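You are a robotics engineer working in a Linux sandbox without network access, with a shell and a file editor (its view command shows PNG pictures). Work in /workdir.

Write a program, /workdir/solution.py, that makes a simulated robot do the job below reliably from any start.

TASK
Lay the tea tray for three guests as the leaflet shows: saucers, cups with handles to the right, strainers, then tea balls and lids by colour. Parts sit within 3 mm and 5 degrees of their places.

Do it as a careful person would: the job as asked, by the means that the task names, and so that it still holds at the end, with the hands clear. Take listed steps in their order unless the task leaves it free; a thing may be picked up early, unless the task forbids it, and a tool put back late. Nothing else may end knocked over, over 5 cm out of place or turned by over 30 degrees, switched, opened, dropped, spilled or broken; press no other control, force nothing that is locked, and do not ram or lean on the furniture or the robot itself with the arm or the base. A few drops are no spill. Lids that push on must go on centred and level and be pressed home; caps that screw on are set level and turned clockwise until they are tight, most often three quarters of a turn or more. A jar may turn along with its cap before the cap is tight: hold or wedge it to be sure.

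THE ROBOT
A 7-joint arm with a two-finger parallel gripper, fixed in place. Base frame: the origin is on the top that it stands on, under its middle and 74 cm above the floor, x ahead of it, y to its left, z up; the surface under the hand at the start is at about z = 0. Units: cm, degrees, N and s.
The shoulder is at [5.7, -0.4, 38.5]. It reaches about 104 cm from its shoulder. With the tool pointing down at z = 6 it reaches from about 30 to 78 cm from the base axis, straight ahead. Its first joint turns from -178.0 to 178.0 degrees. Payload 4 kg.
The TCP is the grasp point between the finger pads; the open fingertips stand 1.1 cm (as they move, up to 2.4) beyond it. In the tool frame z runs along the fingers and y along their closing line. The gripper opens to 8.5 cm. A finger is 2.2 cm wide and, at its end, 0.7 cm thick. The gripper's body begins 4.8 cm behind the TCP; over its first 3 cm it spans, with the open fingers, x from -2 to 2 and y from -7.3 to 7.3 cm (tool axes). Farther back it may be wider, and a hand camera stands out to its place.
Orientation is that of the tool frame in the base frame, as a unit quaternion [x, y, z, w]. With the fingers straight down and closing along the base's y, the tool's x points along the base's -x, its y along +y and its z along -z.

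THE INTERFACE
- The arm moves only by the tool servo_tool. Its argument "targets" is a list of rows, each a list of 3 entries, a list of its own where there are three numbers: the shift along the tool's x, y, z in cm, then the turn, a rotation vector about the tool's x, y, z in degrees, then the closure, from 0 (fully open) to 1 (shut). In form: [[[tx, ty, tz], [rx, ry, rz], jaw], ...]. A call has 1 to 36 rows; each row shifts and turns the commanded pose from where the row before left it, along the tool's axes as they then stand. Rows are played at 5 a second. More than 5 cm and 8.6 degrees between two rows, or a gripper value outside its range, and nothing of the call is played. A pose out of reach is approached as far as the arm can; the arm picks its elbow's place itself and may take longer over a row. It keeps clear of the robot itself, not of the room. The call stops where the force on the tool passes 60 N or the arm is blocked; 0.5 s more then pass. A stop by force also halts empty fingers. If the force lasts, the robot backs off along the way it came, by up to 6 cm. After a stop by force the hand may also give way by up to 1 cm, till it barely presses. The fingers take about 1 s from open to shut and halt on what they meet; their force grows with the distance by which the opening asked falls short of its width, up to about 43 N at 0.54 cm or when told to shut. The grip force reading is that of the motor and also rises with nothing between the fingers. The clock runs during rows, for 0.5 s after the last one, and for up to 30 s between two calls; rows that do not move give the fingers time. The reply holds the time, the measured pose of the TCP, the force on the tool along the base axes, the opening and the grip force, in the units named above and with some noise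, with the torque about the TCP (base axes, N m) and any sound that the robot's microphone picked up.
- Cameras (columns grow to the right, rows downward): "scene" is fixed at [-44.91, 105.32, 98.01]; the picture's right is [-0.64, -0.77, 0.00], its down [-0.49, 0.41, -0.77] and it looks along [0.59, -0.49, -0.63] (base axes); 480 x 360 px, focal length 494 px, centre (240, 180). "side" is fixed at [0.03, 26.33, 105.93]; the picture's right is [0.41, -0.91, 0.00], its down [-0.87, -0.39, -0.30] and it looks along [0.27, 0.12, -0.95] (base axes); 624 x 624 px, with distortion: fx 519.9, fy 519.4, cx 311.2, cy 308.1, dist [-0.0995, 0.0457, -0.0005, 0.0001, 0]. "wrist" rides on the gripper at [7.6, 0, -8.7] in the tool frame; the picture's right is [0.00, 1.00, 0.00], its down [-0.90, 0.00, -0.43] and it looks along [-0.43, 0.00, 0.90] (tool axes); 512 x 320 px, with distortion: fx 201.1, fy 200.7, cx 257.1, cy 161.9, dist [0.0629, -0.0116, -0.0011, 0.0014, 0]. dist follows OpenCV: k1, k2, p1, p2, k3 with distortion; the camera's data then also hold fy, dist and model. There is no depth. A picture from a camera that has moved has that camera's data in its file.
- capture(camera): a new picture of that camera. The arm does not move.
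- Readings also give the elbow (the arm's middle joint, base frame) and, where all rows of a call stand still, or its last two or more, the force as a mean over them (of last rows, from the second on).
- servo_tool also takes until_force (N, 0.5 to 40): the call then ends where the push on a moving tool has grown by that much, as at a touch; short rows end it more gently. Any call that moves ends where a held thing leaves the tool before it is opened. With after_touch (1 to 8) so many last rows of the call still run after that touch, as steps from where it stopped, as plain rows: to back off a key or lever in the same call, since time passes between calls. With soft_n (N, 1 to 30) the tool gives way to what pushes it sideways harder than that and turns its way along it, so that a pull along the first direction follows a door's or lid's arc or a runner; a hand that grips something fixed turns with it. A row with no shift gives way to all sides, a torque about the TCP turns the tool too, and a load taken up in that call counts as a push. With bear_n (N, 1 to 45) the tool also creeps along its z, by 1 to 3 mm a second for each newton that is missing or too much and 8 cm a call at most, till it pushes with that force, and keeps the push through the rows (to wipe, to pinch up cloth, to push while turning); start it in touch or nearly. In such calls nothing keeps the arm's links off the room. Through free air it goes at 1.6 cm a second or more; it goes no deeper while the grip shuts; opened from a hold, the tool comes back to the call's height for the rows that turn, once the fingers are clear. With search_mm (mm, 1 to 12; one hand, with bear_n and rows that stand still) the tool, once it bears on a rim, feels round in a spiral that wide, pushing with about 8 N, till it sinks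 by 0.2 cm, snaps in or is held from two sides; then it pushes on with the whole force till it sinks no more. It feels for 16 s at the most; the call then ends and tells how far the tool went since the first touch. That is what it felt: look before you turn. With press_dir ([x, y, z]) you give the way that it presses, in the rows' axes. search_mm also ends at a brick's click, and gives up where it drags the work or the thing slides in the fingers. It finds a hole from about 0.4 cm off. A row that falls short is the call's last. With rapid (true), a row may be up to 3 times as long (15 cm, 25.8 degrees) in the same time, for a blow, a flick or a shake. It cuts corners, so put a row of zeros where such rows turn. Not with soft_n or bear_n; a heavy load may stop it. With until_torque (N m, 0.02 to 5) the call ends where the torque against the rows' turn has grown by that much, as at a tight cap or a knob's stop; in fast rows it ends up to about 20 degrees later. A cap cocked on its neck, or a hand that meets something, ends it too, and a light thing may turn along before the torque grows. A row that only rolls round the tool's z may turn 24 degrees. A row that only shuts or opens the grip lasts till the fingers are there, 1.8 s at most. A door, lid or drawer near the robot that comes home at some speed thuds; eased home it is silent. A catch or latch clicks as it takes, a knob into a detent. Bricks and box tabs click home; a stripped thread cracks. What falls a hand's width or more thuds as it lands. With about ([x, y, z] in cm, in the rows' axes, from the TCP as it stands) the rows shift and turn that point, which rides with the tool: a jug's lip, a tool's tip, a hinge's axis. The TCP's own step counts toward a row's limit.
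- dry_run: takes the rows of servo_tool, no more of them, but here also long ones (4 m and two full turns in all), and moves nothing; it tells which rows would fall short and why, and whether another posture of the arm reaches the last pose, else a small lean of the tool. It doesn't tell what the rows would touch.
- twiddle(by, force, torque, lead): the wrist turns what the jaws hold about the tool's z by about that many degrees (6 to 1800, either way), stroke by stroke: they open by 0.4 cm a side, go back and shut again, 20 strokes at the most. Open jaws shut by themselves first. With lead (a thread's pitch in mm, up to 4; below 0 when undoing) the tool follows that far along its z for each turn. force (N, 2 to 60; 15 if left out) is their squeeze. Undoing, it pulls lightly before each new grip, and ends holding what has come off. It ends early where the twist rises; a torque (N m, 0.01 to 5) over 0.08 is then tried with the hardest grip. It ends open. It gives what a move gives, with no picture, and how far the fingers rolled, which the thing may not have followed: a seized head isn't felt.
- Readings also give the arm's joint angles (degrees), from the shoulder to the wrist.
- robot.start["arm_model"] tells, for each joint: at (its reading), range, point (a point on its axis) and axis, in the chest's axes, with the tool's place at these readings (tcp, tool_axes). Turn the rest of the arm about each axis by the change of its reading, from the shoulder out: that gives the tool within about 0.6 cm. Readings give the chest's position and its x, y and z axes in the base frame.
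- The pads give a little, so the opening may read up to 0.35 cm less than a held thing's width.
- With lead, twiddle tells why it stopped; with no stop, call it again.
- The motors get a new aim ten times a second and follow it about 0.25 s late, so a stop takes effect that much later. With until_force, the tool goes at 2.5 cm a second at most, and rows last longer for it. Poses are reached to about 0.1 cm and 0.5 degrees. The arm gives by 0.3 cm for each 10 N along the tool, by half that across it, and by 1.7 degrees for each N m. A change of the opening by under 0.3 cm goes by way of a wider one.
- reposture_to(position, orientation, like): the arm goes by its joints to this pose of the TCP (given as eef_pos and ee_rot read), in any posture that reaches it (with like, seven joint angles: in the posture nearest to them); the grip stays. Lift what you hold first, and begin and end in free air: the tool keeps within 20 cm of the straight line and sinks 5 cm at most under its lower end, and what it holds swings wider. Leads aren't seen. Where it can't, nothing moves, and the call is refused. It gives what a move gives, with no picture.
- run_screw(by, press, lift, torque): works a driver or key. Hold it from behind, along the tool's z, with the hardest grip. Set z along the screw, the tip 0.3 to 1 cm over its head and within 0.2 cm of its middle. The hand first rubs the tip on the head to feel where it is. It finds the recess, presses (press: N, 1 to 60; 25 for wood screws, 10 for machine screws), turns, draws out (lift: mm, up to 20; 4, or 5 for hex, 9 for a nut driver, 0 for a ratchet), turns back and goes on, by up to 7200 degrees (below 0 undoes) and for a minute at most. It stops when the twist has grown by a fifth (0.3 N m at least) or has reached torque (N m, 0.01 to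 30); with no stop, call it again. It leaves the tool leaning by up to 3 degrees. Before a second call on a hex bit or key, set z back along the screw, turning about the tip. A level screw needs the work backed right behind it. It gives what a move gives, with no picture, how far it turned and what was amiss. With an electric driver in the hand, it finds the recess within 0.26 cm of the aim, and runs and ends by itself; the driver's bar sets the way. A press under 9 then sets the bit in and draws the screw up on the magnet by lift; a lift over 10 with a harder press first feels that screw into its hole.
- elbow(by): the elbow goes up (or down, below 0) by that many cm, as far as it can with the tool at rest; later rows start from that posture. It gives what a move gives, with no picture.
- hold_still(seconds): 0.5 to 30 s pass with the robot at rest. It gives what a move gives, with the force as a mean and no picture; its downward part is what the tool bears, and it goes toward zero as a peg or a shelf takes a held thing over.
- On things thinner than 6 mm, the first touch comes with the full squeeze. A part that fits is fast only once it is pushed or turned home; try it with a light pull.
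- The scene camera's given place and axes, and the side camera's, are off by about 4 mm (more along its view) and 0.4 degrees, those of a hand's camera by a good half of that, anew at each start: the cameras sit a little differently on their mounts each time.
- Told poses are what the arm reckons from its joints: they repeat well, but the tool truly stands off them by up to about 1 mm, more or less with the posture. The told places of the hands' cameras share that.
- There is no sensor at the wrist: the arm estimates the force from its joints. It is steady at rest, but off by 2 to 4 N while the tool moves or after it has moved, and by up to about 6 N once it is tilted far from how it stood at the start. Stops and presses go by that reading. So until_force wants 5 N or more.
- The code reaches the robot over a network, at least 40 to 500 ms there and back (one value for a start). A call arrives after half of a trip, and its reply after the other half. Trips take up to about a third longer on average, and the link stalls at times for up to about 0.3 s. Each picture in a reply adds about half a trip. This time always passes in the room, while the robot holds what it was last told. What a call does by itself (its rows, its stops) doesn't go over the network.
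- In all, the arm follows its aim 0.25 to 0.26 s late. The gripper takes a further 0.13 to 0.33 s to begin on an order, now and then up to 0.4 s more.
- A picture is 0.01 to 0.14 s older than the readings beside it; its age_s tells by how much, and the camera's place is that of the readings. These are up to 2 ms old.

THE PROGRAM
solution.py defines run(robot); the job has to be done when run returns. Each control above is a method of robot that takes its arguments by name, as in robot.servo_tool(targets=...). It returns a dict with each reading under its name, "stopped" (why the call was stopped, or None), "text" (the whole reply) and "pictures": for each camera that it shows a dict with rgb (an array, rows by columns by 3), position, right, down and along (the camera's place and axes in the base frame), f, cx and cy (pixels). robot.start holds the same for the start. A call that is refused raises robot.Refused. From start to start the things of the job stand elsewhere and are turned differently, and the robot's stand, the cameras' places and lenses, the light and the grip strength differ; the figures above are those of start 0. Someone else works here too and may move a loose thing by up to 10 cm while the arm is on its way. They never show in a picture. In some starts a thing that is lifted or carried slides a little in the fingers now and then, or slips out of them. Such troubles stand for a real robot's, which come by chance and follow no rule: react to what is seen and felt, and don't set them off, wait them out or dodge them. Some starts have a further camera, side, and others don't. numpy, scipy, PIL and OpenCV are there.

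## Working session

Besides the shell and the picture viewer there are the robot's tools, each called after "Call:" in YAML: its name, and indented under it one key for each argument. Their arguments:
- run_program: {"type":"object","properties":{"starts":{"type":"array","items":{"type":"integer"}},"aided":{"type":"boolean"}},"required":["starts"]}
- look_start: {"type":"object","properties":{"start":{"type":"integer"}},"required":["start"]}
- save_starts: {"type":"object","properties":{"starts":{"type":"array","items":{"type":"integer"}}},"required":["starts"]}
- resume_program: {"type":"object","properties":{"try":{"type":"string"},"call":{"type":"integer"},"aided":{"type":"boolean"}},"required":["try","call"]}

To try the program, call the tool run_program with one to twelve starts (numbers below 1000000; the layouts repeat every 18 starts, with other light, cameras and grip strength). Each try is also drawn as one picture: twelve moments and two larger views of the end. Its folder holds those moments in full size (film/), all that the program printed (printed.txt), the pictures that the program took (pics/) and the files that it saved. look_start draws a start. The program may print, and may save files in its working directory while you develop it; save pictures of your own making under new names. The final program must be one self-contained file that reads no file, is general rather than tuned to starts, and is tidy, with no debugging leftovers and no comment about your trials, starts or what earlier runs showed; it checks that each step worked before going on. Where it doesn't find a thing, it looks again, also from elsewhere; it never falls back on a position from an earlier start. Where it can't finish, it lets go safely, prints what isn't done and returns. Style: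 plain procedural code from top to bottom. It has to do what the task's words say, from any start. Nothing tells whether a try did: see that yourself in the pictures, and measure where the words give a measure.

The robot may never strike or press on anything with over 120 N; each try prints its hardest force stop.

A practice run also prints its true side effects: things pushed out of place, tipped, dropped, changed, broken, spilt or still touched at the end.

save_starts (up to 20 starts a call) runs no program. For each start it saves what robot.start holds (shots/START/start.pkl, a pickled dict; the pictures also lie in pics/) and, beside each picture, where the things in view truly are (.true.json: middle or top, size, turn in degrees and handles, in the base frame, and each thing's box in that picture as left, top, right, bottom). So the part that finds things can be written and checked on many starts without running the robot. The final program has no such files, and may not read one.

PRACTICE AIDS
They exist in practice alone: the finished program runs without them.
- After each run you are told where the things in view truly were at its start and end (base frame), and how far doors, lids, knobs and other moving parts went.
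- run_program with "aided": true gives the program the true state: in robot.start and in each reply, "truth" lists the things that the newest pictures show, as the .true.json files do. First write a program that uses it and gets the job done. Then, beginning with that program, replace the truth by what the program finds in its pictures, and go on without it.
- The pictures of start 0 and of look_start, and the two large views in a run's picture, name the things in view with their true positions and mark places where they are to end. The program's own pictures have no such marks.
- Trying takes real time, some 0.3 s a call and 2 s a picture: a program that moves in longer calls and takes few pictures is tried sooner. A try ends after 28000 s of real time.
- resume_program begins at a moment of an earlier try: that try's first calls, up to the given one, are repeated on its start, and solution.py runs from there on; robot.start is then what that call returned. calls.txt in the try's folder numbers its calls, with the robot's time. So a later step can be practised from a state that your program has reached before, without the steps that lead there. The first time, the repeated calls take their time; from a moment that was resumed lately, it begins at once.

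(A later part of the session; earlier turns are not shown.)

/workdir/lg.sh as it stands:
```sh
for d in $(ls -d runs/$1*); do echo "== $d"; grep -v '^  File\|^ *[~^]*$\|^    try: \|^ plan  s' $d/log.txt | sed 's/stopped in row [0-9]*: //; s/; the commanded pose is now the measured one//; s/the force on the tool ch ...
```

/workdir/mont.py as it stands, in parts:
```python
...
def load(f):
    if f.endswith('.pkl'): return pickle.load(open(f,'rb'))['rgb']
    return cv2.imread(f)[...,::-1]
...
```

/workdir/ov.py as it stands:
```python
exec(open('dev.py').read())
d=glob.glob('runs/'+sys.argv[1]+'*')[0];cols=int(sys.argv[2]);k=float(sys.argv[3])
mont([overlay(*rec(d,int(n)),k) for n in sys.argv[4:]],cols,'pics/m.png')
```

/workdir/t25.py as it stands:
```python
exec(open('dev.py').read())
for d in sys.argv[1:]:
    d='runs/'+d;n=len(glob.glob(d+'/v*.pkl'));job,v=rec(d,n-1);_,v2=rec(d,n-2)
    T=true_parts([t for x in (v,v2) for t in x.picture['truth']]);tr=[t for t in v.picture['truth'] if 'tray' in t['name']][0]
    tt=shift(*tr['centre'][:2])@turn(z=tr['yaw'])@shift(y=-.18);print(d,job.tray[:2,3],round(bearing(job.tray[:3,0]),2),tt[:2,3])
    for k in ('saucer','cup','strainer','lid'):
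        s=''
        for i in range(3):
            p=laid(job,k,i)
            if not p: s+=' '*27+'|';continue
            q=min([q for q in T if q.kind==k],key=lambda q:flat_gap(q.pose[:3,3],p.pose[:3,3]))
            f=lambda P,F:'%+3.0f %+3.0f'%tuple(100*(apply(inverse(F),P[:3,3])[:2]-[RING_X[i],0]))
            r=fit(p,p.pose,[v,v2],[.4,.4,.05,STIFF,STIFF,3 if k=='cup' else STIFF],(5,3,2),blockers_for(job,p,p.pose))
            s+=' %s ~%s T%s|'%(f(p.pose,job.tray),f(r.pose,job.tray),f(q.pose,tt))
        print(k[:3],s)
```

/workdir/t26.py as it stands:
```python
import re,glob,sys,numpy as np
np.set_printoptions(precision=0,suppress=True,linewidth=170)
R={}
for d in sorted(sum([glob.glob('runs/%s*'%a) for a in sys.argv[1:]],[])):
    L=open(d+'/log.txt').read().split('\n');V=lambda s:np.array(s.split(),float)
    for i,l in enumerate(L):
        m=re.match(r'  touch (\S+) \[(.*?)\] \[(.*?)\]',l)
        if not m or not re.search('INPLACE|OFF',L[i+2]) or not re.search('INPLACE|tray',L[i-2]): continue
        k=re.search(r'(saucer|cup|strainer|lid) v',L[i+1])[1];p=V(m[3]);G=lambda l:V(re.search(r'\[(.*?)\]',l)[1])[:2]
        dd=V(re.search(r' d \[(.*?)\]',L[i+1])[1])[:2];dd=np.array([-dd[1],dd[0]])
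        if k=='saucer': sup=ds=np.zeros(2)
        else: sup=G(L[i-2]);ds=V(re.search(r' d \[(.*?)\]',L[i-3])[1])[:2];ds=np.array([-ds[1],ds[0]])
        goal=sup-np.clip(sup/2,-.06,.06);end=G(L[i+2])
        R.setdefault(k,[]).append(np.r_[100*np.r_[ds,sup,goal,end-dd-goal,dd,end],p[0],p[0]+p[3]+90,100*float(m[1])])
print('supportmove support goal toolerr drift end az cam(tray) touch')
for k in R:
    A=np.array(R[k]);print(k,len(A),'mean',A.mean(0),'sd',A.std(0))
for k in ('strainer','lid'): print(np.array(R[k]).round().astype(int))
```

```bash
cd /workdir; python3 res.py 030; python3 t26.py 030 | head -5; sh lg.sh 030 | grep "!!\|==\|\*\*\|ASIDE\|PUTAWAY\|spare\|found" | cut -c1-170; python3 t25.py 030_start0; sh lg.sh 030_start0 | grep -B5 -A14 "left the tool" | cut -c1-150
```

```text
030_start0 sa 0.23 0.10 0.10 | cu 0.21(+1) 0.08(+2) 0.15(+0) | st 0.34 0.24 0.23 | ba 0.24 0.30 0.30 | li 0.24 0.38 0.24 | laid 15 t 755.3 cpu 26 !! 3
030_start4 sa 0.04 0.02 0.08 | cu 0.17(+0) 0.06(+1) 0.07(+1) | st 0.04 0.02 0.08 | ba 0.26 0.16 0.08 | li 0.04 0.02 0.21 | laid 15 t 577.5 cpu 26 !! 2
030_start6 sa 0.02 0.02 0.02 | cu 0.09(+0) 0.08(+1) 0.07(+1) | st 0.02 0.02 0.02 | ba 0.10 0.10 0.10 | li 0.10 0.08 0.02 | laid 15 t 538.8 cpu 23 !! 0
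030_start8 sa 0.08 0.04 0.03 | cu 0.05(+1) 0.02(+2) 0.11(+0) | st 0.08 0.08 0.09 | ba 0.17 0.13 0.11 | li 0.03 0.08 0.11 | laid 15 t 539.8 cpu 24 !! 0
supportmove support goal toolerr drift end az cam(tray) touch
== runs/030_start0
!! travel: the held thing left the tool
 found [(' saucer', [39.7, 66.6, 0.9], 'err [-0.03 -0.01 0. ] tilt 0.0/0')] v21
 !! OFF red lid [-0.23 0.09] tilt 2.8 
 !! OFF red lid [-0.06 0.05] tilt 4.0 
 found [] v94
== runs/030_start4
 ** MOVED yellow cup lid [17.5, 43.6, 2.6] [25.3, 40.8, 2.6] 0 v60
 ** MOVED yellow cup lid [25.3, 40.8, 2.6] [25.9, 39.3, 2.6] 0 v65
!! hover: the yellow lid is not where it was
 found [('yellow lid', [25.8, 39.2, 0.9], 'err [-0.12 -0.08 0. ] tilt 0.0/0')] v70
!! travel: the held thing left the tool
 found [('yellow lid', [29.1, 45.8, 1.9], 'err [ 0. -0.03 -0.05] tilt 28.2/31')] v74
 found [] v91
== runs/030_start6
 found [] v84
== runs/030_start8
 found [] v84
runs/030_start0 [37.58 40.09] -89.9 [37.72 40.  ]
sau   -7  -3 ~-12 +10 T-20 -12|  -6  +3 ~ -8 +12 T-10  -2|  +2  +7 ~ -1 +11 T-10  -2|
cup   -6  +4 ~-18  -4 T-15 -14|  +2  +4 ~-37  -3 T -5  -6|  +3  +1 ~-17  -1 T-15  -2|
str   -8 -12 ~ -8 -12 T-10 -32|  -7 -13 ~ -7 -13 T-10 -22| -12  -3 ~-12  -3 T-20 -12|
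lid  -11  -3 ~ -6  -6 T-10 -22| -11 -15 ~-11 -24 T-20 -32| -11  -6 ~ -8 -12 T-10 -22|
 refit saucer v17 s0.99/1.00 d [-0.01 0.05 0.12] err [-0.04 0.03 0.12] tilt 0.5/0
 INPLACE saucer [-0.04 -0.02] tilt 0.5 
HOVER saucer [41.7 75. 0.9] polar [ 65. 81. 3. -1. -0. -20.] t 131.2
 refit saucer v18 s0.99/1.00 d [ 0.03 -0.03 0.09] err [-0.03 -0.03 0.09] tilt 0.0/0
 held v19 0.98 0.99 0.99 d [0. 0.03 0.03] [0. 0. 0.] err [-0.06 -0.01 0.15] tilt 0.2/0 gap 8.43 25.0
!! travel: the held thing left the tool
 review lost [' saucer'] v21 cu0.67/0.7
 found [(' saucer', [39.7, 66.6, 0.9], 'err [-0.03 -0.01 0. ] tilt 0.0/0')] v21
HOVER saucer [39.7 66.6 0.9] polar [ 63. 73. 3. -7. -1. -10.] t 163.9
 refit saucer v22 s0.99/1.00 d [ 0.03 -0.02 0.11] err [-0.01 -0.03 0.11] tilt 0.0/0
 held v23 0.98 0.99 0.99 d [-0.01 0.04 0.01] [ 0. -0. 0.] err [-0.08 0.02 0.14] tilt 0.1/0 gap 8.43 25.1
 held v24 0.60 0.94 0.99 d [0.17 0. 0.03] [-0. -0. -0.] err [-0.07 -0.03 0.2 ] tilt 0.4/4 gap 8.32 21.1
 tray v24 s0.87/0.73 [37.58 40.09 0.9 ] -89.9
 held v25 0.93 0.93 0.99 d [ 0. -0. -0.01] [-0. -0. -0.] err [-0.15 0.07 0.21] tilt 0.4/3 gap 8.32 21.6
 touch 0.16 [-1.7, 0.1, -0.9] [ 46. 42. 4. -50. -8. -6.]
 centre [ 0.01 0.01 -0.02] 3 
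 refit saucer v26 s0.99/1.00 d [ 0.03 -0.05 0.17] err [-0.05 0.05 0.17] tilt 0.4/0
 INPLACE saucer [0.04 0.05] tilt 0.4 
HOVER yellow cup [31.5 3.4 0.9] polar [ 8. 26. 7. -77. 0. -0.] t 204.5
 refit yellow cup v27 s0.88/1.00 d [0.04 0.07 0.06] err [-0.1 0.08 0.06] tilt 0.0/0 yaw -0.0Traceback (most recent call last):
  File "/workdir/t26.py", line 18, in <module>
    for k in ('strainer','lid'): print(np.array(R[k]).round().astype(int))
                                                ~^^^
KeyError: 'strainer'
```

```bash
cd /workdir && cat > t32.py <<'E'
import pickle,glob,sys
for d in sorted(sum([glob.glob('runs/%s*'%a) for a in sys.argv[1:]],[])):
    last=None;out=[]
    for f in sorted(glob.glob(d+'/v*.pkl')):
        t=[t for t in pickle.load(open(f,'rb'))['truth'] or [] if 'tray' in t['name']]
        if t and (t[0]['centre'],t[0]['yaw'])!=last: last=t[0]['centre'],t[0]['yaw'];out.append(f'{f[-8:-4]} {last[0][:2]} {last[1]}')
    print(d,*out)
E
python3 t32.py 030 027 022; sh lg.sh 030_start0 | sed -n 2,22p | cut -c1-130;  sh lg.sh 030_start0 | grep -A22 "HOVER red lid" | head -34| cut -c1-130; python3 ov.py 030_start4 2 1.3 73 74 75 76
```

```text
runs/022_start2 v000 [55.0, 1.6] -135.0
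runs/022_start5 v000 [37.8, 40.0] -90.0
runs/022_start7 v000 [37.8, 40.0] -90.0
runs/022_start9 v000 [37.8, 40.0] -90.0
runs/027_start1 v000 [37.8, 40.0] -90.0
runs/027_start14 v000 [37.8, 30.0] -90.0
runs/027_start5 v000 [37.8, 40.0] -90.0
runs/027_start9 v000 [37.8, 40.0] -90.0
runs/030_start0 v000 [37.8, 40.0] -90.0 v026 [37.9, 40.0] -90.0
runs/030_start4 v000 [35.6, 42.4] -89.0 v017 [35.7, 42.4] -89.0 v022 [35.7, 42.4] -88.0
runs/030_start6 v000 [37.8, 30.0] -90.0
runs/030_start8 v000 [55.0, 1.6] -135.0 v022 [55.0, 1.5] -135.0 v052 [55.0, 1.6] -135.0
survey [-0.16 -0.08 -0.02] [ 0.01 -0.19 -0.19] [37.58 40.09 0.9 ] []
HOVER saucer [40.3 63.6 0.9] polar [61. 70. 3. 7. -0. -0.] t 42.9
 refit saucer v8 s0.99/1.00 d [-0.01 -0.05 0.11] err [-0.01 0.02 0.11] tilt 0.0/0
 held v9 0.98 0.98 0.98 d [-0. 0.04 -0. ] [ 0. -0. -0.] err [-0.03 0.04 0.1 ] tilt 0.5/0 gap 8.43 39.0
 held v10 0.98 0.98 0.98 d [-0. 0. 0.02] [-0. -0. -0.] err [-0.08 0.06 0.09] tilt 0.4/0 gap 8.43 39.0
 tray v10 s0.78/1.63 [37.58 40.09 0.9 ] -89.9
 held v11 0.98 0.98 0.98 d [ 0. -0. -0.] [-0. -0. -0.] err [-0.01 0.04 0.1 ] tilt 0.1/0 gap 8.43 39.1
 touch 0.22 [-0.9, -0.4, -1.8] [ 60. 58. 4. -56. -0. 0.]
 centre [0.02 0.03 0.04] 4 
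 refit saucer v12 s0.99/1.00 d [-0.05 0.02 0.13] err [-0.08 0.04 0.13] tilt 0.1/0
 INPLACE saucer [-0.04 -0.04] tilt 0.1 
HOVER saucer [29.3 75.1 0.9] polar [ 73. 76. 3. -1. -0. -10.] t 92.3
 refit saucer v13 s0.99/1.00 d [ 0.01 -0.07 0.1 ] err [-0.02 -0.01 0.1 ] tilt 0.0/0
 held v14 0.99 0.99 0.99 d [-0. 0.04 -0. ] [ 0. -0. -0.] err [-0.09 0.04 0.11] tilt 0.6/0 gap 8.43 26.6
 held v15 0.51 0.98 0.99 d [0.2 0. 0.08] [-0. -0. -0.] err [-0.08 -0.04 0.15] tilt 0.4/2 gap 8.32 21.5
 tray v15 s0.81/1.75 [37.58 40.09 0.9 ] -89.9
 held v16 0.98 0.98 0.99 d [ 0. -0. -0.01] [-0. -0. -0.] err [-0.05 0. 0.18] tilt 0.5/1 gap 8.32 21.1
 touch 0.12 [-1.4, 0.4, 0.4] [ 54. 50. 4. -54. -9. -6.]
 centre [-0.02 -0.01 -0.04] 1 
 refit saucer v17 s0.99/1.00 d [-0.01 0.05 0.12] err [-0.04 0.03 0.12] tilt 0.5/0
 INPLACE saucer [-0.04 -0.02] tilt 0.5 
HOVER red lid [26.3 27.2 0.9] polar [53. 34. 5. -1. -0. -0.] t 620.4
 refit red lid v77 s0.96/1.00 d [ 0.06 -0.01 0.02] err [0.01 0.02 0.02] tilt 0.0/0
 held v78 0.95 0.95 0.96 d [-0. 0.04 -0.08] [ 0. 0. -0.] err [-0.03 -0.05 0.11] tilt 0.5/0 gap 1.57 43.2
 held v79 0.95 0.96 0.96 d [-0. -0.01 0.03] [ 0. -0. -0.] err [0. 0.07 0.03] tilt 0.4/0 gap 1.57 42.5
 refit strainer v79 s0.57/1.00 d [-0.09 0.06 0.04] err [-0.18 0.07 0.12] tilt 0.0/0
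 INPLACE strainer [-0.05 -0.11] tilt 0.0 
 held v80 0.93 0.93 0.94 d [0. 0.02 0.03] [ 0. -0. 0.] err [0.02 0.06 0.08] tilt 0.2/0 gap 1.57 42.7
 touch -0.06 [0.4, -0.6, 0.9] [52. 51. 14. 0. -0. 1.]
 centre [ 0.01 0.01 -0.08] 0 touch; the commanded pose now lies on the row's line, as far along as the tool got
 refit red lid v81 s0.75/1.00 d [0.04 0.19 0.14] err [0.17 0.22 0.24] tilt 2.8/0
 !! OFF red lid [-0.23 0.09] tilt 2.8 
 refit red lid v82 s0.86/1.00 d [-0.08 -0.09 -0.05] err [0.13 0.05 0.18] tilt 4.0/0
 !! OFF red lid [-0.06 0.05] tilt 4.0 
HOVER red lid [37.5 40.2 9.9] polar [52. 51. 14. 0. 4. 2.] t 659.6
 refit red lid v83 s0.85/1.00 d [0.1 0.1 0.06] err [0.34 0.24 0.23] tilt 7.7/0
 held v84 0.61 0.75 0.78 d [-0.27 0.16 0. ] [-0. 0. 0.] err [0.07 0.11 0.19] tilt 7.8/0 gap 1.6 42.8
 held v85 0.75 0.78 0.90 d [ 0.01 -0. 0.31] [-0.7 4.3 -0. ] err [-0. -0. -0.06] tilt 4.2/7 gap 1.6 42.7
 refit strainer v85 s0.61/1.00 d [-0.03 0.05 0.05] err [-0.16 0.09 0.15] tilt 0.0/0
 INPLACE strainer [-0.07 -0.13] tilt 0.0 
 held v86 0.89 0.89 0.90 d [0. 0.01 0.04] [-0. -0. 0.] err [-0.05 -0.05 -0.11] tilt 0.3/5 gap 1.6 43.1
 touch -0.20 [-0.5, -1.1, -1.2] [52. 52. 14. 0. 1. 4.]
 centre [-0.06 -0. -0.01] 9 
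 refit red lid v87 s0.87/1.00 d [-0.07 0.13 -0.02] err [0.03 0. 0.11] tilt 1.1/0
 INPLACE red lid [-0.11 -0.15] tilt 1.1 
HOVER green lid [22.7 50.1 0.9] polar [72. 53. 5. 0. -0. -0.] t 702.1
 refit green lid v88 s0.98/1.00 d [ 0.03 -0.03 0.03] err [-0.04 0.03 0.03] tilt 0.0/0
 held v89 0.98 0.98 0.98 d [-0. 0.04 -0.08] [ 0. 0. -0.] err [-0.05 0.11 0.1 ] tilt 0.0/0 gap 1.57 42.8
 held v90 0.94 0.95 0.95 d [-0. 0. 0.02] [ 0. -0. 0.] err [-0.02 0.04 0.13] tilt 0.0/0 gap 1.57 43.0
 refit strainer v90 s0.65/1.00 d [-0.03 0.06 0.11] err [-0.05 0.14 0.16] tilt 0.0/0
 INPLACE strainer [-0.12 -0.03] tilt 0.0 
 held v91 0.92 0.93 0.93 d [-0. 0. -0.01] [0. 0. 0.] err [-0.06 0.07 0.08] tilt 0.1/0 gap 1.57 42.9
 touch 0.01 [-1.7, -0.4, -0.1] [43. 43. 14. 1. 0. 0.]
 centre [-0.02 -0.02 0.03] 6 
 refit green lid v92 s0.88/1.00 d [-0.04 0.07 0. ] err [0.04 0.11 0.1 ] tilt 0.6/0
```

```bash
cd /workdir && cat build.sh && wc -l src/*.py && cat src/p1.py
```

```text
cd /workdir; cat src/p1.py src/p2.py src/p3.py src/p4.py $( [ -f src/p5.py ] && echo src/p5.py ) $( [ "$1" != final ] && echo src/devlog.py ) $2 > solution.py; python3 -m py_compile solution.py
   17 src/collect.py
   73 src/devlog.py
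  375 src/p1.py
  331 src/p2.py
  274 src/p3.py
  302 src/p4.py
  217 src/p5.py
   14 src/x1.py
   31 src/x2.py
 1634 total
"""Lay the tea tray for three guests: saucers, cups, strainers, tea balls and lids.

Units are cm, degrees and N. A pose is a 4 x 4 matrix in the base frame. A part's own frame
has its origin in the middle of its foot, z along its axis and, on a cup, x towards the
handle. The tray's frame has x to the right and y towards the leaflet.
"""
from collections import Counter
from contextlib import suppress
from types import SimpleNamespace

import cv2
import numpy as np
from scipy.spatial.transform import Rotation

# ---------------------------------------------------------------- the set and the robot

COLOURS = ("yellow", "red", "green")  # from left to right, as on the leaflet
RING_X = (-10.4, 0.0, 10.4)
TRAY_HALF = (16.25, 5.75)
TRAY_WALL, TRAY_FLOOR, TRAY_TOP = 0.5, 0.6, 3.0
MAT_TOP = 0.9

RADIUS = {"saucer": 4.4, "cup": 3.0, "strainer": 2.9, "ball": 1.3, "lid": 3.0}
HEIGHT = {"saucer": 2.0, "cup": 7.2, "strainer": 4.5, "ball": 2.6, "lid": 3.4}
# Each part rests on the one named, with its foot this far above that one's, and sinks in so deep.
RESTS = {"saucer": ("tray", TRAY_FLOOR, 0.45), "cup": ("saucer", 0.8, 1.2),
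         "strainer": ("cup", 3.55, 3.65), "ball": ("strainer", 0.4, 4.1), "lid": ("strainer", 3.85, 0.65)}
# What the hand keeps clear of, as cylinders: radius, from height, to height.
BULK = {"saucer": [(4.4, 1.1, 2.0), (2.6, 0, 1.1)], "cup": [(3.0, 0, 7.2)],
        "strainer": [(2.9, 3.7, 4.5), (2.55, 0, 3.7)], "ball": [(1.3, 0.5, 2.1), (1.0, 0, 2.6)],
        "lid": [(3.0, 0, 1.4), (2.0, 0, 1.85), (0.8, 0, 3.4)]}
HANDLE_BOX = ((2.9, -0.45, 1.9), (5.5, 0.45, 6.4))

# Furniture of the work place as boxes, round the spot where the tray is first seen.
MAT_BOX = ((-41.3, -21.7, -1), (41.3, 10.7, MAT_TOP))
FURNITURE = [((-99, -99, -9), (150, 99, 0)),  # table
             ((-99, 31.5, 0), (150, 99, 99)),  # wall
             ((-99, 9, 63), (150, 99, 99)),  # shelf
             ((49.8, -3, 0), (150, 12, 5)), ((50, 4.7, 0), (61.5, 10.6, 15)),  # conference set
             ((65, 11, 0), (150, 99, 32))]
LEAFLET_HALF, LEAFLET_HEIGHT, LEAFLET_FOOT, LEAFLET_LEAN = 21.0, 31.0, 12.0, 29
STAND = [((-13, -13.5, 0), (12.5, 21.5, 10.3)), ((1, -5, 0), (11, 5, 44))]  # base frame

SHOULDER = np.array([6.0, 0.0, 38.5])
WRIST_BACK = 31.0  # from the TCP back to the wrist's middle joint
REACH = (25.5, 72.3)  # from the shoulder to that joint
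LENS = np.array([7.57, 0.0, -8.71])  # the wrist camera in the tool frame
FULL_GAP = 8.5
UP = np.array([0.0, 0.0, 1.0])


class Trouble(Exception):
    """A step did not work."""


# ---------------------------------------------------------------- geometry

def unit(v):
    return v / np.maximum(np.linalg.norm(v, axis=-1, keepdims=True), 1e-9)


def shift(x=0.0, y=0.0, z=0.0):
    pose = np.eye(4)
    pose[:3, 3] = x, y, z
    return pose


def turn(x=0.0, y=0.0, z=0.0):
    pose = np.eye(4)
    pose[:3, :3] = cv2.Rodrigues(np.radians([float(x), float(y), float(z)]))[0]
    return pose


def inverse(pose):
    return np.linalg.inv(pose)


def apply(pose, points):
    return np.asarray(points, float) @ pose[:3, :3].T + pose[:3, 3]


def turn_of(pose):
    return np.degrees(Rotation.from_matrix(pose[..., :3, :3]).as_rotvec())


def bearing(v):
    return np.degrees(np.arctan2(v[..., 1], v[..., 0]))


def wrap(angle):
    return (angle + 180) % 360 - 180


def tilt_of(pose):
    return np.degrees(np.arccos(np.clip(pose[2, 2], -1, 1)))


def flat_gap(a, b):
    return np.linalg.norm(np.asarray(a)[..., :2] - np.asarray(b)[..., :2], axis=-1)


def swing_to(start, end):
    """The smallest rotation that takes one direction to another."""
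    axis = np.cross(start, end)
    return turn(*unit(axis) * np.degrees(np.arctan2(np.linalg.norm(axis), start @ end)))


def between(a, b, share):
    pose = a @ turn(*turn_of(inverse(a) @ b) * share)
    pose[:3, 3] = a[:3, 3] + (b[:3, 3] - a[:3, 3]) * share
    return pose


def circle(radius, height, count=72):
    angles = np.arange(count) * 2 * np.pi / count
    return np.stack([radius * np.cos(angles), radius * np.sin(angles), np.full(count, height)], 1)


def hand_down(side, lean=0.0):
    """Fingers down, the camera at bearing `side`, the fingertips swung towards it by `lean`."""
    return turn(z=side) @ turn(x=180) @ turn(y=lean)


def middle(kind, pose):
    return apply(pose, [0, 0, HEIGHT[kind] / 2])


# ---------------------------------------------------------------- clearance and reach

def fingertip(gap):
    """How far the fingertips stand beyond the TCP at this opening."""
    return np.sqrt(5.75 ** 2 - (gap / 2 - 0.55) ** 2) - 3.3


def finger_balls(gap, side):
    """One finger with its linkage as balls (x, y, z, radius) in the tool frame."""
    tip = fingertip(gap)
    pad = [(x, gap / 2 + y, tip - back, 0) for x in (-1.1, 0, 1.1)
           for back, thick in ((0, 0.75), (0.9, 0.8), (1.8, 1.15), (2.7, 1.6), (3.7, 2.2))
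           for y in (0, thick)]
    links = [(x, (1 - k) * (gap / 2 + 2.2) + k * (5.3 + gap / 10),
              (1 - k) * (tip - 5.1) - k * (7.3 + gap / 6), 1.0)
             for x in (-1, 1) for k in np.linspace(0, 1, 4)]
    return np.array(pad + links) * [1, side, 1, 1]


def hand_balls(*gaps):
    body = [(0, 0, -10, 4.2), (0, 0, -14, 4.3), (-4.5, 0, -11.5, 2.3), (8.2, 0, -10, 2.3)]
    body += [(0, 0, z, 4.6) for z in (-18, -22, -26, -30, -33)]
    body += [(5.8, y, -17, 2.8) for y in (-2.5, 0, 2.5)]
    return np.vstack([body] + [finger_balls(gap, side) for gap in gaps for side in (-1, 1)])


def part_balls(kind, pose):
    """Points on a part's surface, in the form of hand_balls."""
    points = [circle(r, h, 12) for r, *ends in BULK[kind] for h in ends]
    if kind == "cup":
        points += [circle(3.0, 3.6, 12), [(5.5, 0, h) for h in (2.2, 4.2, 6.2)]]
    return np.pad(apply(pose, np.vstack(points)), ((0, 0), (0, 1)))


def loaded_balls(job, *gaps):
    """The hand as it is now and at these openings, with what it holds."""
    balls = hand_balls(job.now["finger_gap"], *gaps)
    return np.vstack([balls, part_balls(job.held.kind, job.grip)]) if job.held else balls


def box(pose, corners):
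    low, high = np.array(corners, float)
    return inverse(pose @ shift(*(low + high) / 2)), (high - low) / 2


def solids_of(parts):
    """Solids are (inverse pose, half sizes) of boxes and cylinders."""
    cylinders = [(inverse(part.pose @ shift(z=(low + high) / 2)), np.array([r, (high - low) / 2]))
                 for part in parts for r, low, high in BULK[part.kind]]
    return cylinders + [box(part.pose, HANDLE_BOX) for part in parts if part.kind == "cup"]


def tray_solids(job):
    (x, y), wall = TRAY_HALF, TRAY_WALL
    boards = [((-x, -y, 0), (x, y, TRAY_FLOOR))]
    boards += [((-x, low, 0), (x, low + wall, TRAY_TOP)) for low in (-y, y - wall)]
    boards += [((low, -y, 0), (low + wall, y, TRAY_TOP)) for low in (-x, x - wall)]
    return [box(job.tray, corners) for corners in boards]


def resting(job, but=None):
    """The parts that rest in a known place."""
    return [part for part in job.parts
            if part.pose is not None and part is not job.held and part is not but]


def obstacles(job, but=None):
    """All that the hand could meet."""
    solids = [box(np.eye(4), corners) for corners in STAND]
    solids += [box(job.room, corners) for corners in FURNITURE + [MAT_BOX]]
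    solids += [box(job.room @ job.leaflet, ((-LEAFLET_HALF, -0.3, 0), (LEAFLET_HALF, 30, LEAFLET_HEIGHT)))]
    return solids + tray_solids(job) + solids_of(resting(job, but))


def distance(solids, points, enough=9.0):
    """How far each point is from the nearest solid, below zero inside one."""
    flat = points.reshape(-1, 3).T.astype(np.float32)
    least = np.full(flat.shape[1], enough, np.float32)
    for frame, half in solids:
        local = np.abs(frame[:3, :3].astype(np.float32) @ flat + frame[:3, 3:].astype(np.float32))
        if len(half) == 2:
            local = np.stack([np.sqrt(local[0] ** 2 + local[1] ** 2), local[2]])
        over = local - half[:, None].astype(np.float32)
        away = np.sqrt((np.maximum(over, 0) ** 2).sum(0)) + np.minimum(over.max(0), 0)
        least = np.minimum(least, away)
    return least.reshape(points.shape[:-1])


def clearance(solids, balls, poses):
    """For each pose, the least distance of the balls from the solids."""
    poses = np.asarray(poses).reshape(-1, 4, 4)
    points = np.einsum("nij,kj->nki", poses[:, :3, :3], balls[:, :3]) + poses[:, None, :3, 3]
    return (distance(solids, points) - balls[:, 3]).min(1)


def strain(poses):
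    """How awkward each tool pose is for the arm; 10 and more is out of reach."""
    poses = np.asarray(poses).reshape(-1, 4, 4)
    wrist = poses[:, :3, 3] - WRIST_BACK * poses[:, :3, 2] - SHOULDER
    span, radius = np.linalg.norm(wrist, axis=1), np.linalg.norm(wrist[:, :2], axis=1)
    twist = np.abs(wrap(bearing(poses[:, :3, 0]) - bearing(poses[:, :3, 3] - SHOULDER)))
    inward = -np.einsum("ni,ni->n", poses[:, :2, 2], unit(wrist[:, :2]))
    out = (span > REACH[1]) | (radius < REACH[0]) | (twist > 160) | (inward > 0.8 - span / 150)
    edge = np.maximum(span - REACH[1] + 3, 0) + np.maximum(REACH[0] + 2 - radius, 0)
    return 10 * out + 0.1 * edge + np.maximum(twist - 100, 0) / 60 + twist / 900


# ---------------------------------------------------------------- moving

def tool_pose(job):
    pose = shift(*job.now["eef_pos"])
    pose[:3, :3] = Rotation.from_quat(job.now["ee_rot"]).as_matrix()
    return pose


def closure(gap):
    return float(np.interp(gap, [0, 2.13, 4.23, 6.44, 8.12, FULL_GAP], [1, 0.75, 0.5, 0.25, 0.056, 0]))


def paced(path, step):
    """Poses along a path, one a row, that ease in and out."""
    path = np.asarray(path)
    lengths = np.linalg.norm(np.diff(path[:, :3, 3], axis=0), axis=1)
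    turns = np.linalg.norm(turn_of(inverse(path[:-1]) @ path[1:]), axis=1)
    marks = np.r_[0, np.cumsum(np.maximum(lengths / step, turns / min(8, 4 * step)) + 1e-9)]
    ramp = 3 if step > 2 else 2 if step > 0.5 else 1
    count = int(np.ceil(marks[-1])) + ramp - 1
    speeds = np.minimum(ramp, np.minimum(np.arange(count) + 1, count - np.arange(count)))
    places = np.interp(np.cumsum(speeds) / speeds.sum() * marks[-1], marks, np.arange(len(path)))
    starts = np.minimum(places.astype(int), len(path) - 2)
    return [between(path[i], path[i + 1], place - i) for i, place in zip(starts, places)]


def play(job, poses, **options):
    """Send the poses as rows. Tells why the arm stopped early, or None."""
    poses = np.array([tool_pose(job)] + list(poses))
    steps = inverse(poses[:-1]) @ poses[1:]
    rows = [[step[:3, 3].tolist(), angles.tolist(), job.jaw]
            for step, angles in zip(steps, turn_of(steps))]
    for first in range(0, len(rows), 36):
        job.now = job.robot.servo_tool(targets=rows[first:first + 36], **options)
        if job.now["stopped"]:
            if job.held and "left the tool" in job.now["stopped"]:
                job.held.pose = job.held = None
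            return job.now["stopped"]
    return None


def follow(job, legs, step=4.0):
    """Go along paths through free air and come to rest at the end."""
    poses = [pose for leg in legs for pose in paced(leg, step)]
    stopped = play(job, poses + poses[-1:] * 2)
    missed = np.linalg.norm(tool_pose(job)[:3, 3] - poses[-1][:3, 3])
    if stopped or missed > 0.8:
        raise Trouble(stopped or f"the arm fell {missed:.1f} cm short")


def move(job, goal, step=2.0):
    follow(job, [[tool_pose(job), goal]], step)


def set_gap(job, gap):
    job.jaw = closure(gap)
    play(job, [tool_pose(job)])


def polar(pose):
    """Bearing, radius and height round the first joint, with the hand's twist and lean."""
    place = pose[:3, 3] - SHOULDER * [1, 1, 0]
    local = turn(z=-bearing(place)) @ pose
    lean = swing_to(-UP, local[:3, 2])
    twist = bearing((lean.T @ local)[:3, 0])
    return np.r_[bearing(place), np.hypot(*place[:2]), place[2], twist, turn_of(lean)[:2]]


def from_polar(around, radius, height, twist, lean_x, lean_y):
    return (shift(*SHOULDER[:2]) @ turn(z=around) @ shift(radius, 0, height)
            @ turn(lean_x, lean_y) @ hand_down(twist))


def route(job, goal, pull, detour):
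    """Tool poses round the base to the goal, pulled to a middling radius or bent away from the tray."""
    start, end = polar(tool_pose(job)), polar(goal)
    if abs(start[3]) > 150 and start[3] * job.now["joint angles"][6] < 0:
        start[3] -= 360 * np.sign(start[3])
    way = np.linspace(start, end, 33)
    bow = np.minimum(1, np.sin(np.linspace(0, np.pi, 33)) * 1.5)[:, None]
    way[:, 1:2] += pull * bow * (40 - way[:, 1:2])
    way[:, 4:] *= 1 - pull * bow
    if job.held:
        way[1:-1, 2] = min(start[2], end[2])
    poses = np.array([from_polar(*values) for values in way])
    poses[:, :3, 3] -= detour * bow * job.room[:3, 1]
    return poses


def lift_clear(poses, solids, balls, wanted):
    """Raise a route where it comes too near the solids, with ramps before and after."""
    low = np.arange(len(poses))
    for _ in range(22):
        low = low[clearance(solids, balls, poses[low]) < wanted]
        poses[low, 2, 3] += 1
    along = np.r_[0, np.cumsum(flat_gap(poses[1:, :3, 3], poses[:-1, :3, 3]) + 0.2)]
    ramps = 1.5 * np.maximum(np.abs(along[:, None] - along) - 2.5, 0)
    poses[:, 2, 3] = (poses[:, 2, 3] - ramps).max(1)
    return poses


def travel(job, goal, gap=None):
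    """Go to the goal by the lowest way that is clear."""
    here = tool_pose(job)
    balls = loaded_balls(job) if gap is None else loaded_balls(job, gap)
    solids = obstacles(job)
    wanted = min(1.8, clearance(solids, balls, [here, goal]).min() - 0.1)
    bends = [(0, 0), (0.4, 0), (0.8, 0)] + [(0, 5), (0, 10), (0, 16)] * bool(job.held)
    plans = []
    for pull, detour in bends:
        arc = lift_clear(route(job, goal, pull, detour), solids, balls, wanted)
        ends = [between(a, b, k) for a, b in ((here, arc[0]), (arc[-1], goal)) for k in (0.3, 0.6)]
        span = np.linalg.norm(arc[:, :3, 3] - WRIST_BACK * arc[:, :3, 2] - SHOULDER, axis=1)
        room = min(wanted, clearance(solids, balls, [*arc, *ends]).min())
        room -= 2 * max(0, span.max() - REACH[1] - 0.5, REACH[0] - 0.7 - span.min())
        plans.append((arc[:, 2, 3].mean() + 3 * pull + detour / 8 - 10 * room, room, arc))
    _, room, arc = min(plans, key=lambda plan: plan[0])
    if room < min(wanted, 0.2):
        raise Trouble("there is no clear way for the hand")
    if gap is not None:
        job.jaw = closure(gap)
    legs = [[here, arc[0]], arc, [arc[-1], goal]]
    follow(job, [leg for leg in legs if leg is arc or abs(leg[0][2, 3] - leg[1][2, 3]) > 0.01],
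           3.0 if job.held else 4.0)


def view_pose(job, point, distance, side=None):
    """A tool pose from which the wrist camera sees the point, if possible from bearing `side`."""
    aim = unit(np.array([-0.2, 0, 1]))
    ways = [(s, lean) for s in range(0, 360, 15) for lean in (0, -12, 12, -24, 24, 36)]
    poses = np.array([shift(*point) @ hand_down(*way) @ shift(*-(LENS + aim * distance))
                      for way in ways])
    sides, leans = np.array(ways).T
    if side is None:
        side = bearing(tool_pose(job)[:3, 0])
    room = clearance(obstacles(job), loaded_balls(job), poses)
    cost = strain(poses) + np.abs(leans) / 40 + np.abs(wrap(sides - side)) / 60
    cost += 2 * np.maximum(3 - room, 0) + 10 * (room < 1)
    if cost.min() >= 10:
        raise Trouble("the camera cannot get there")
    return poses[cost.argmin()]
```

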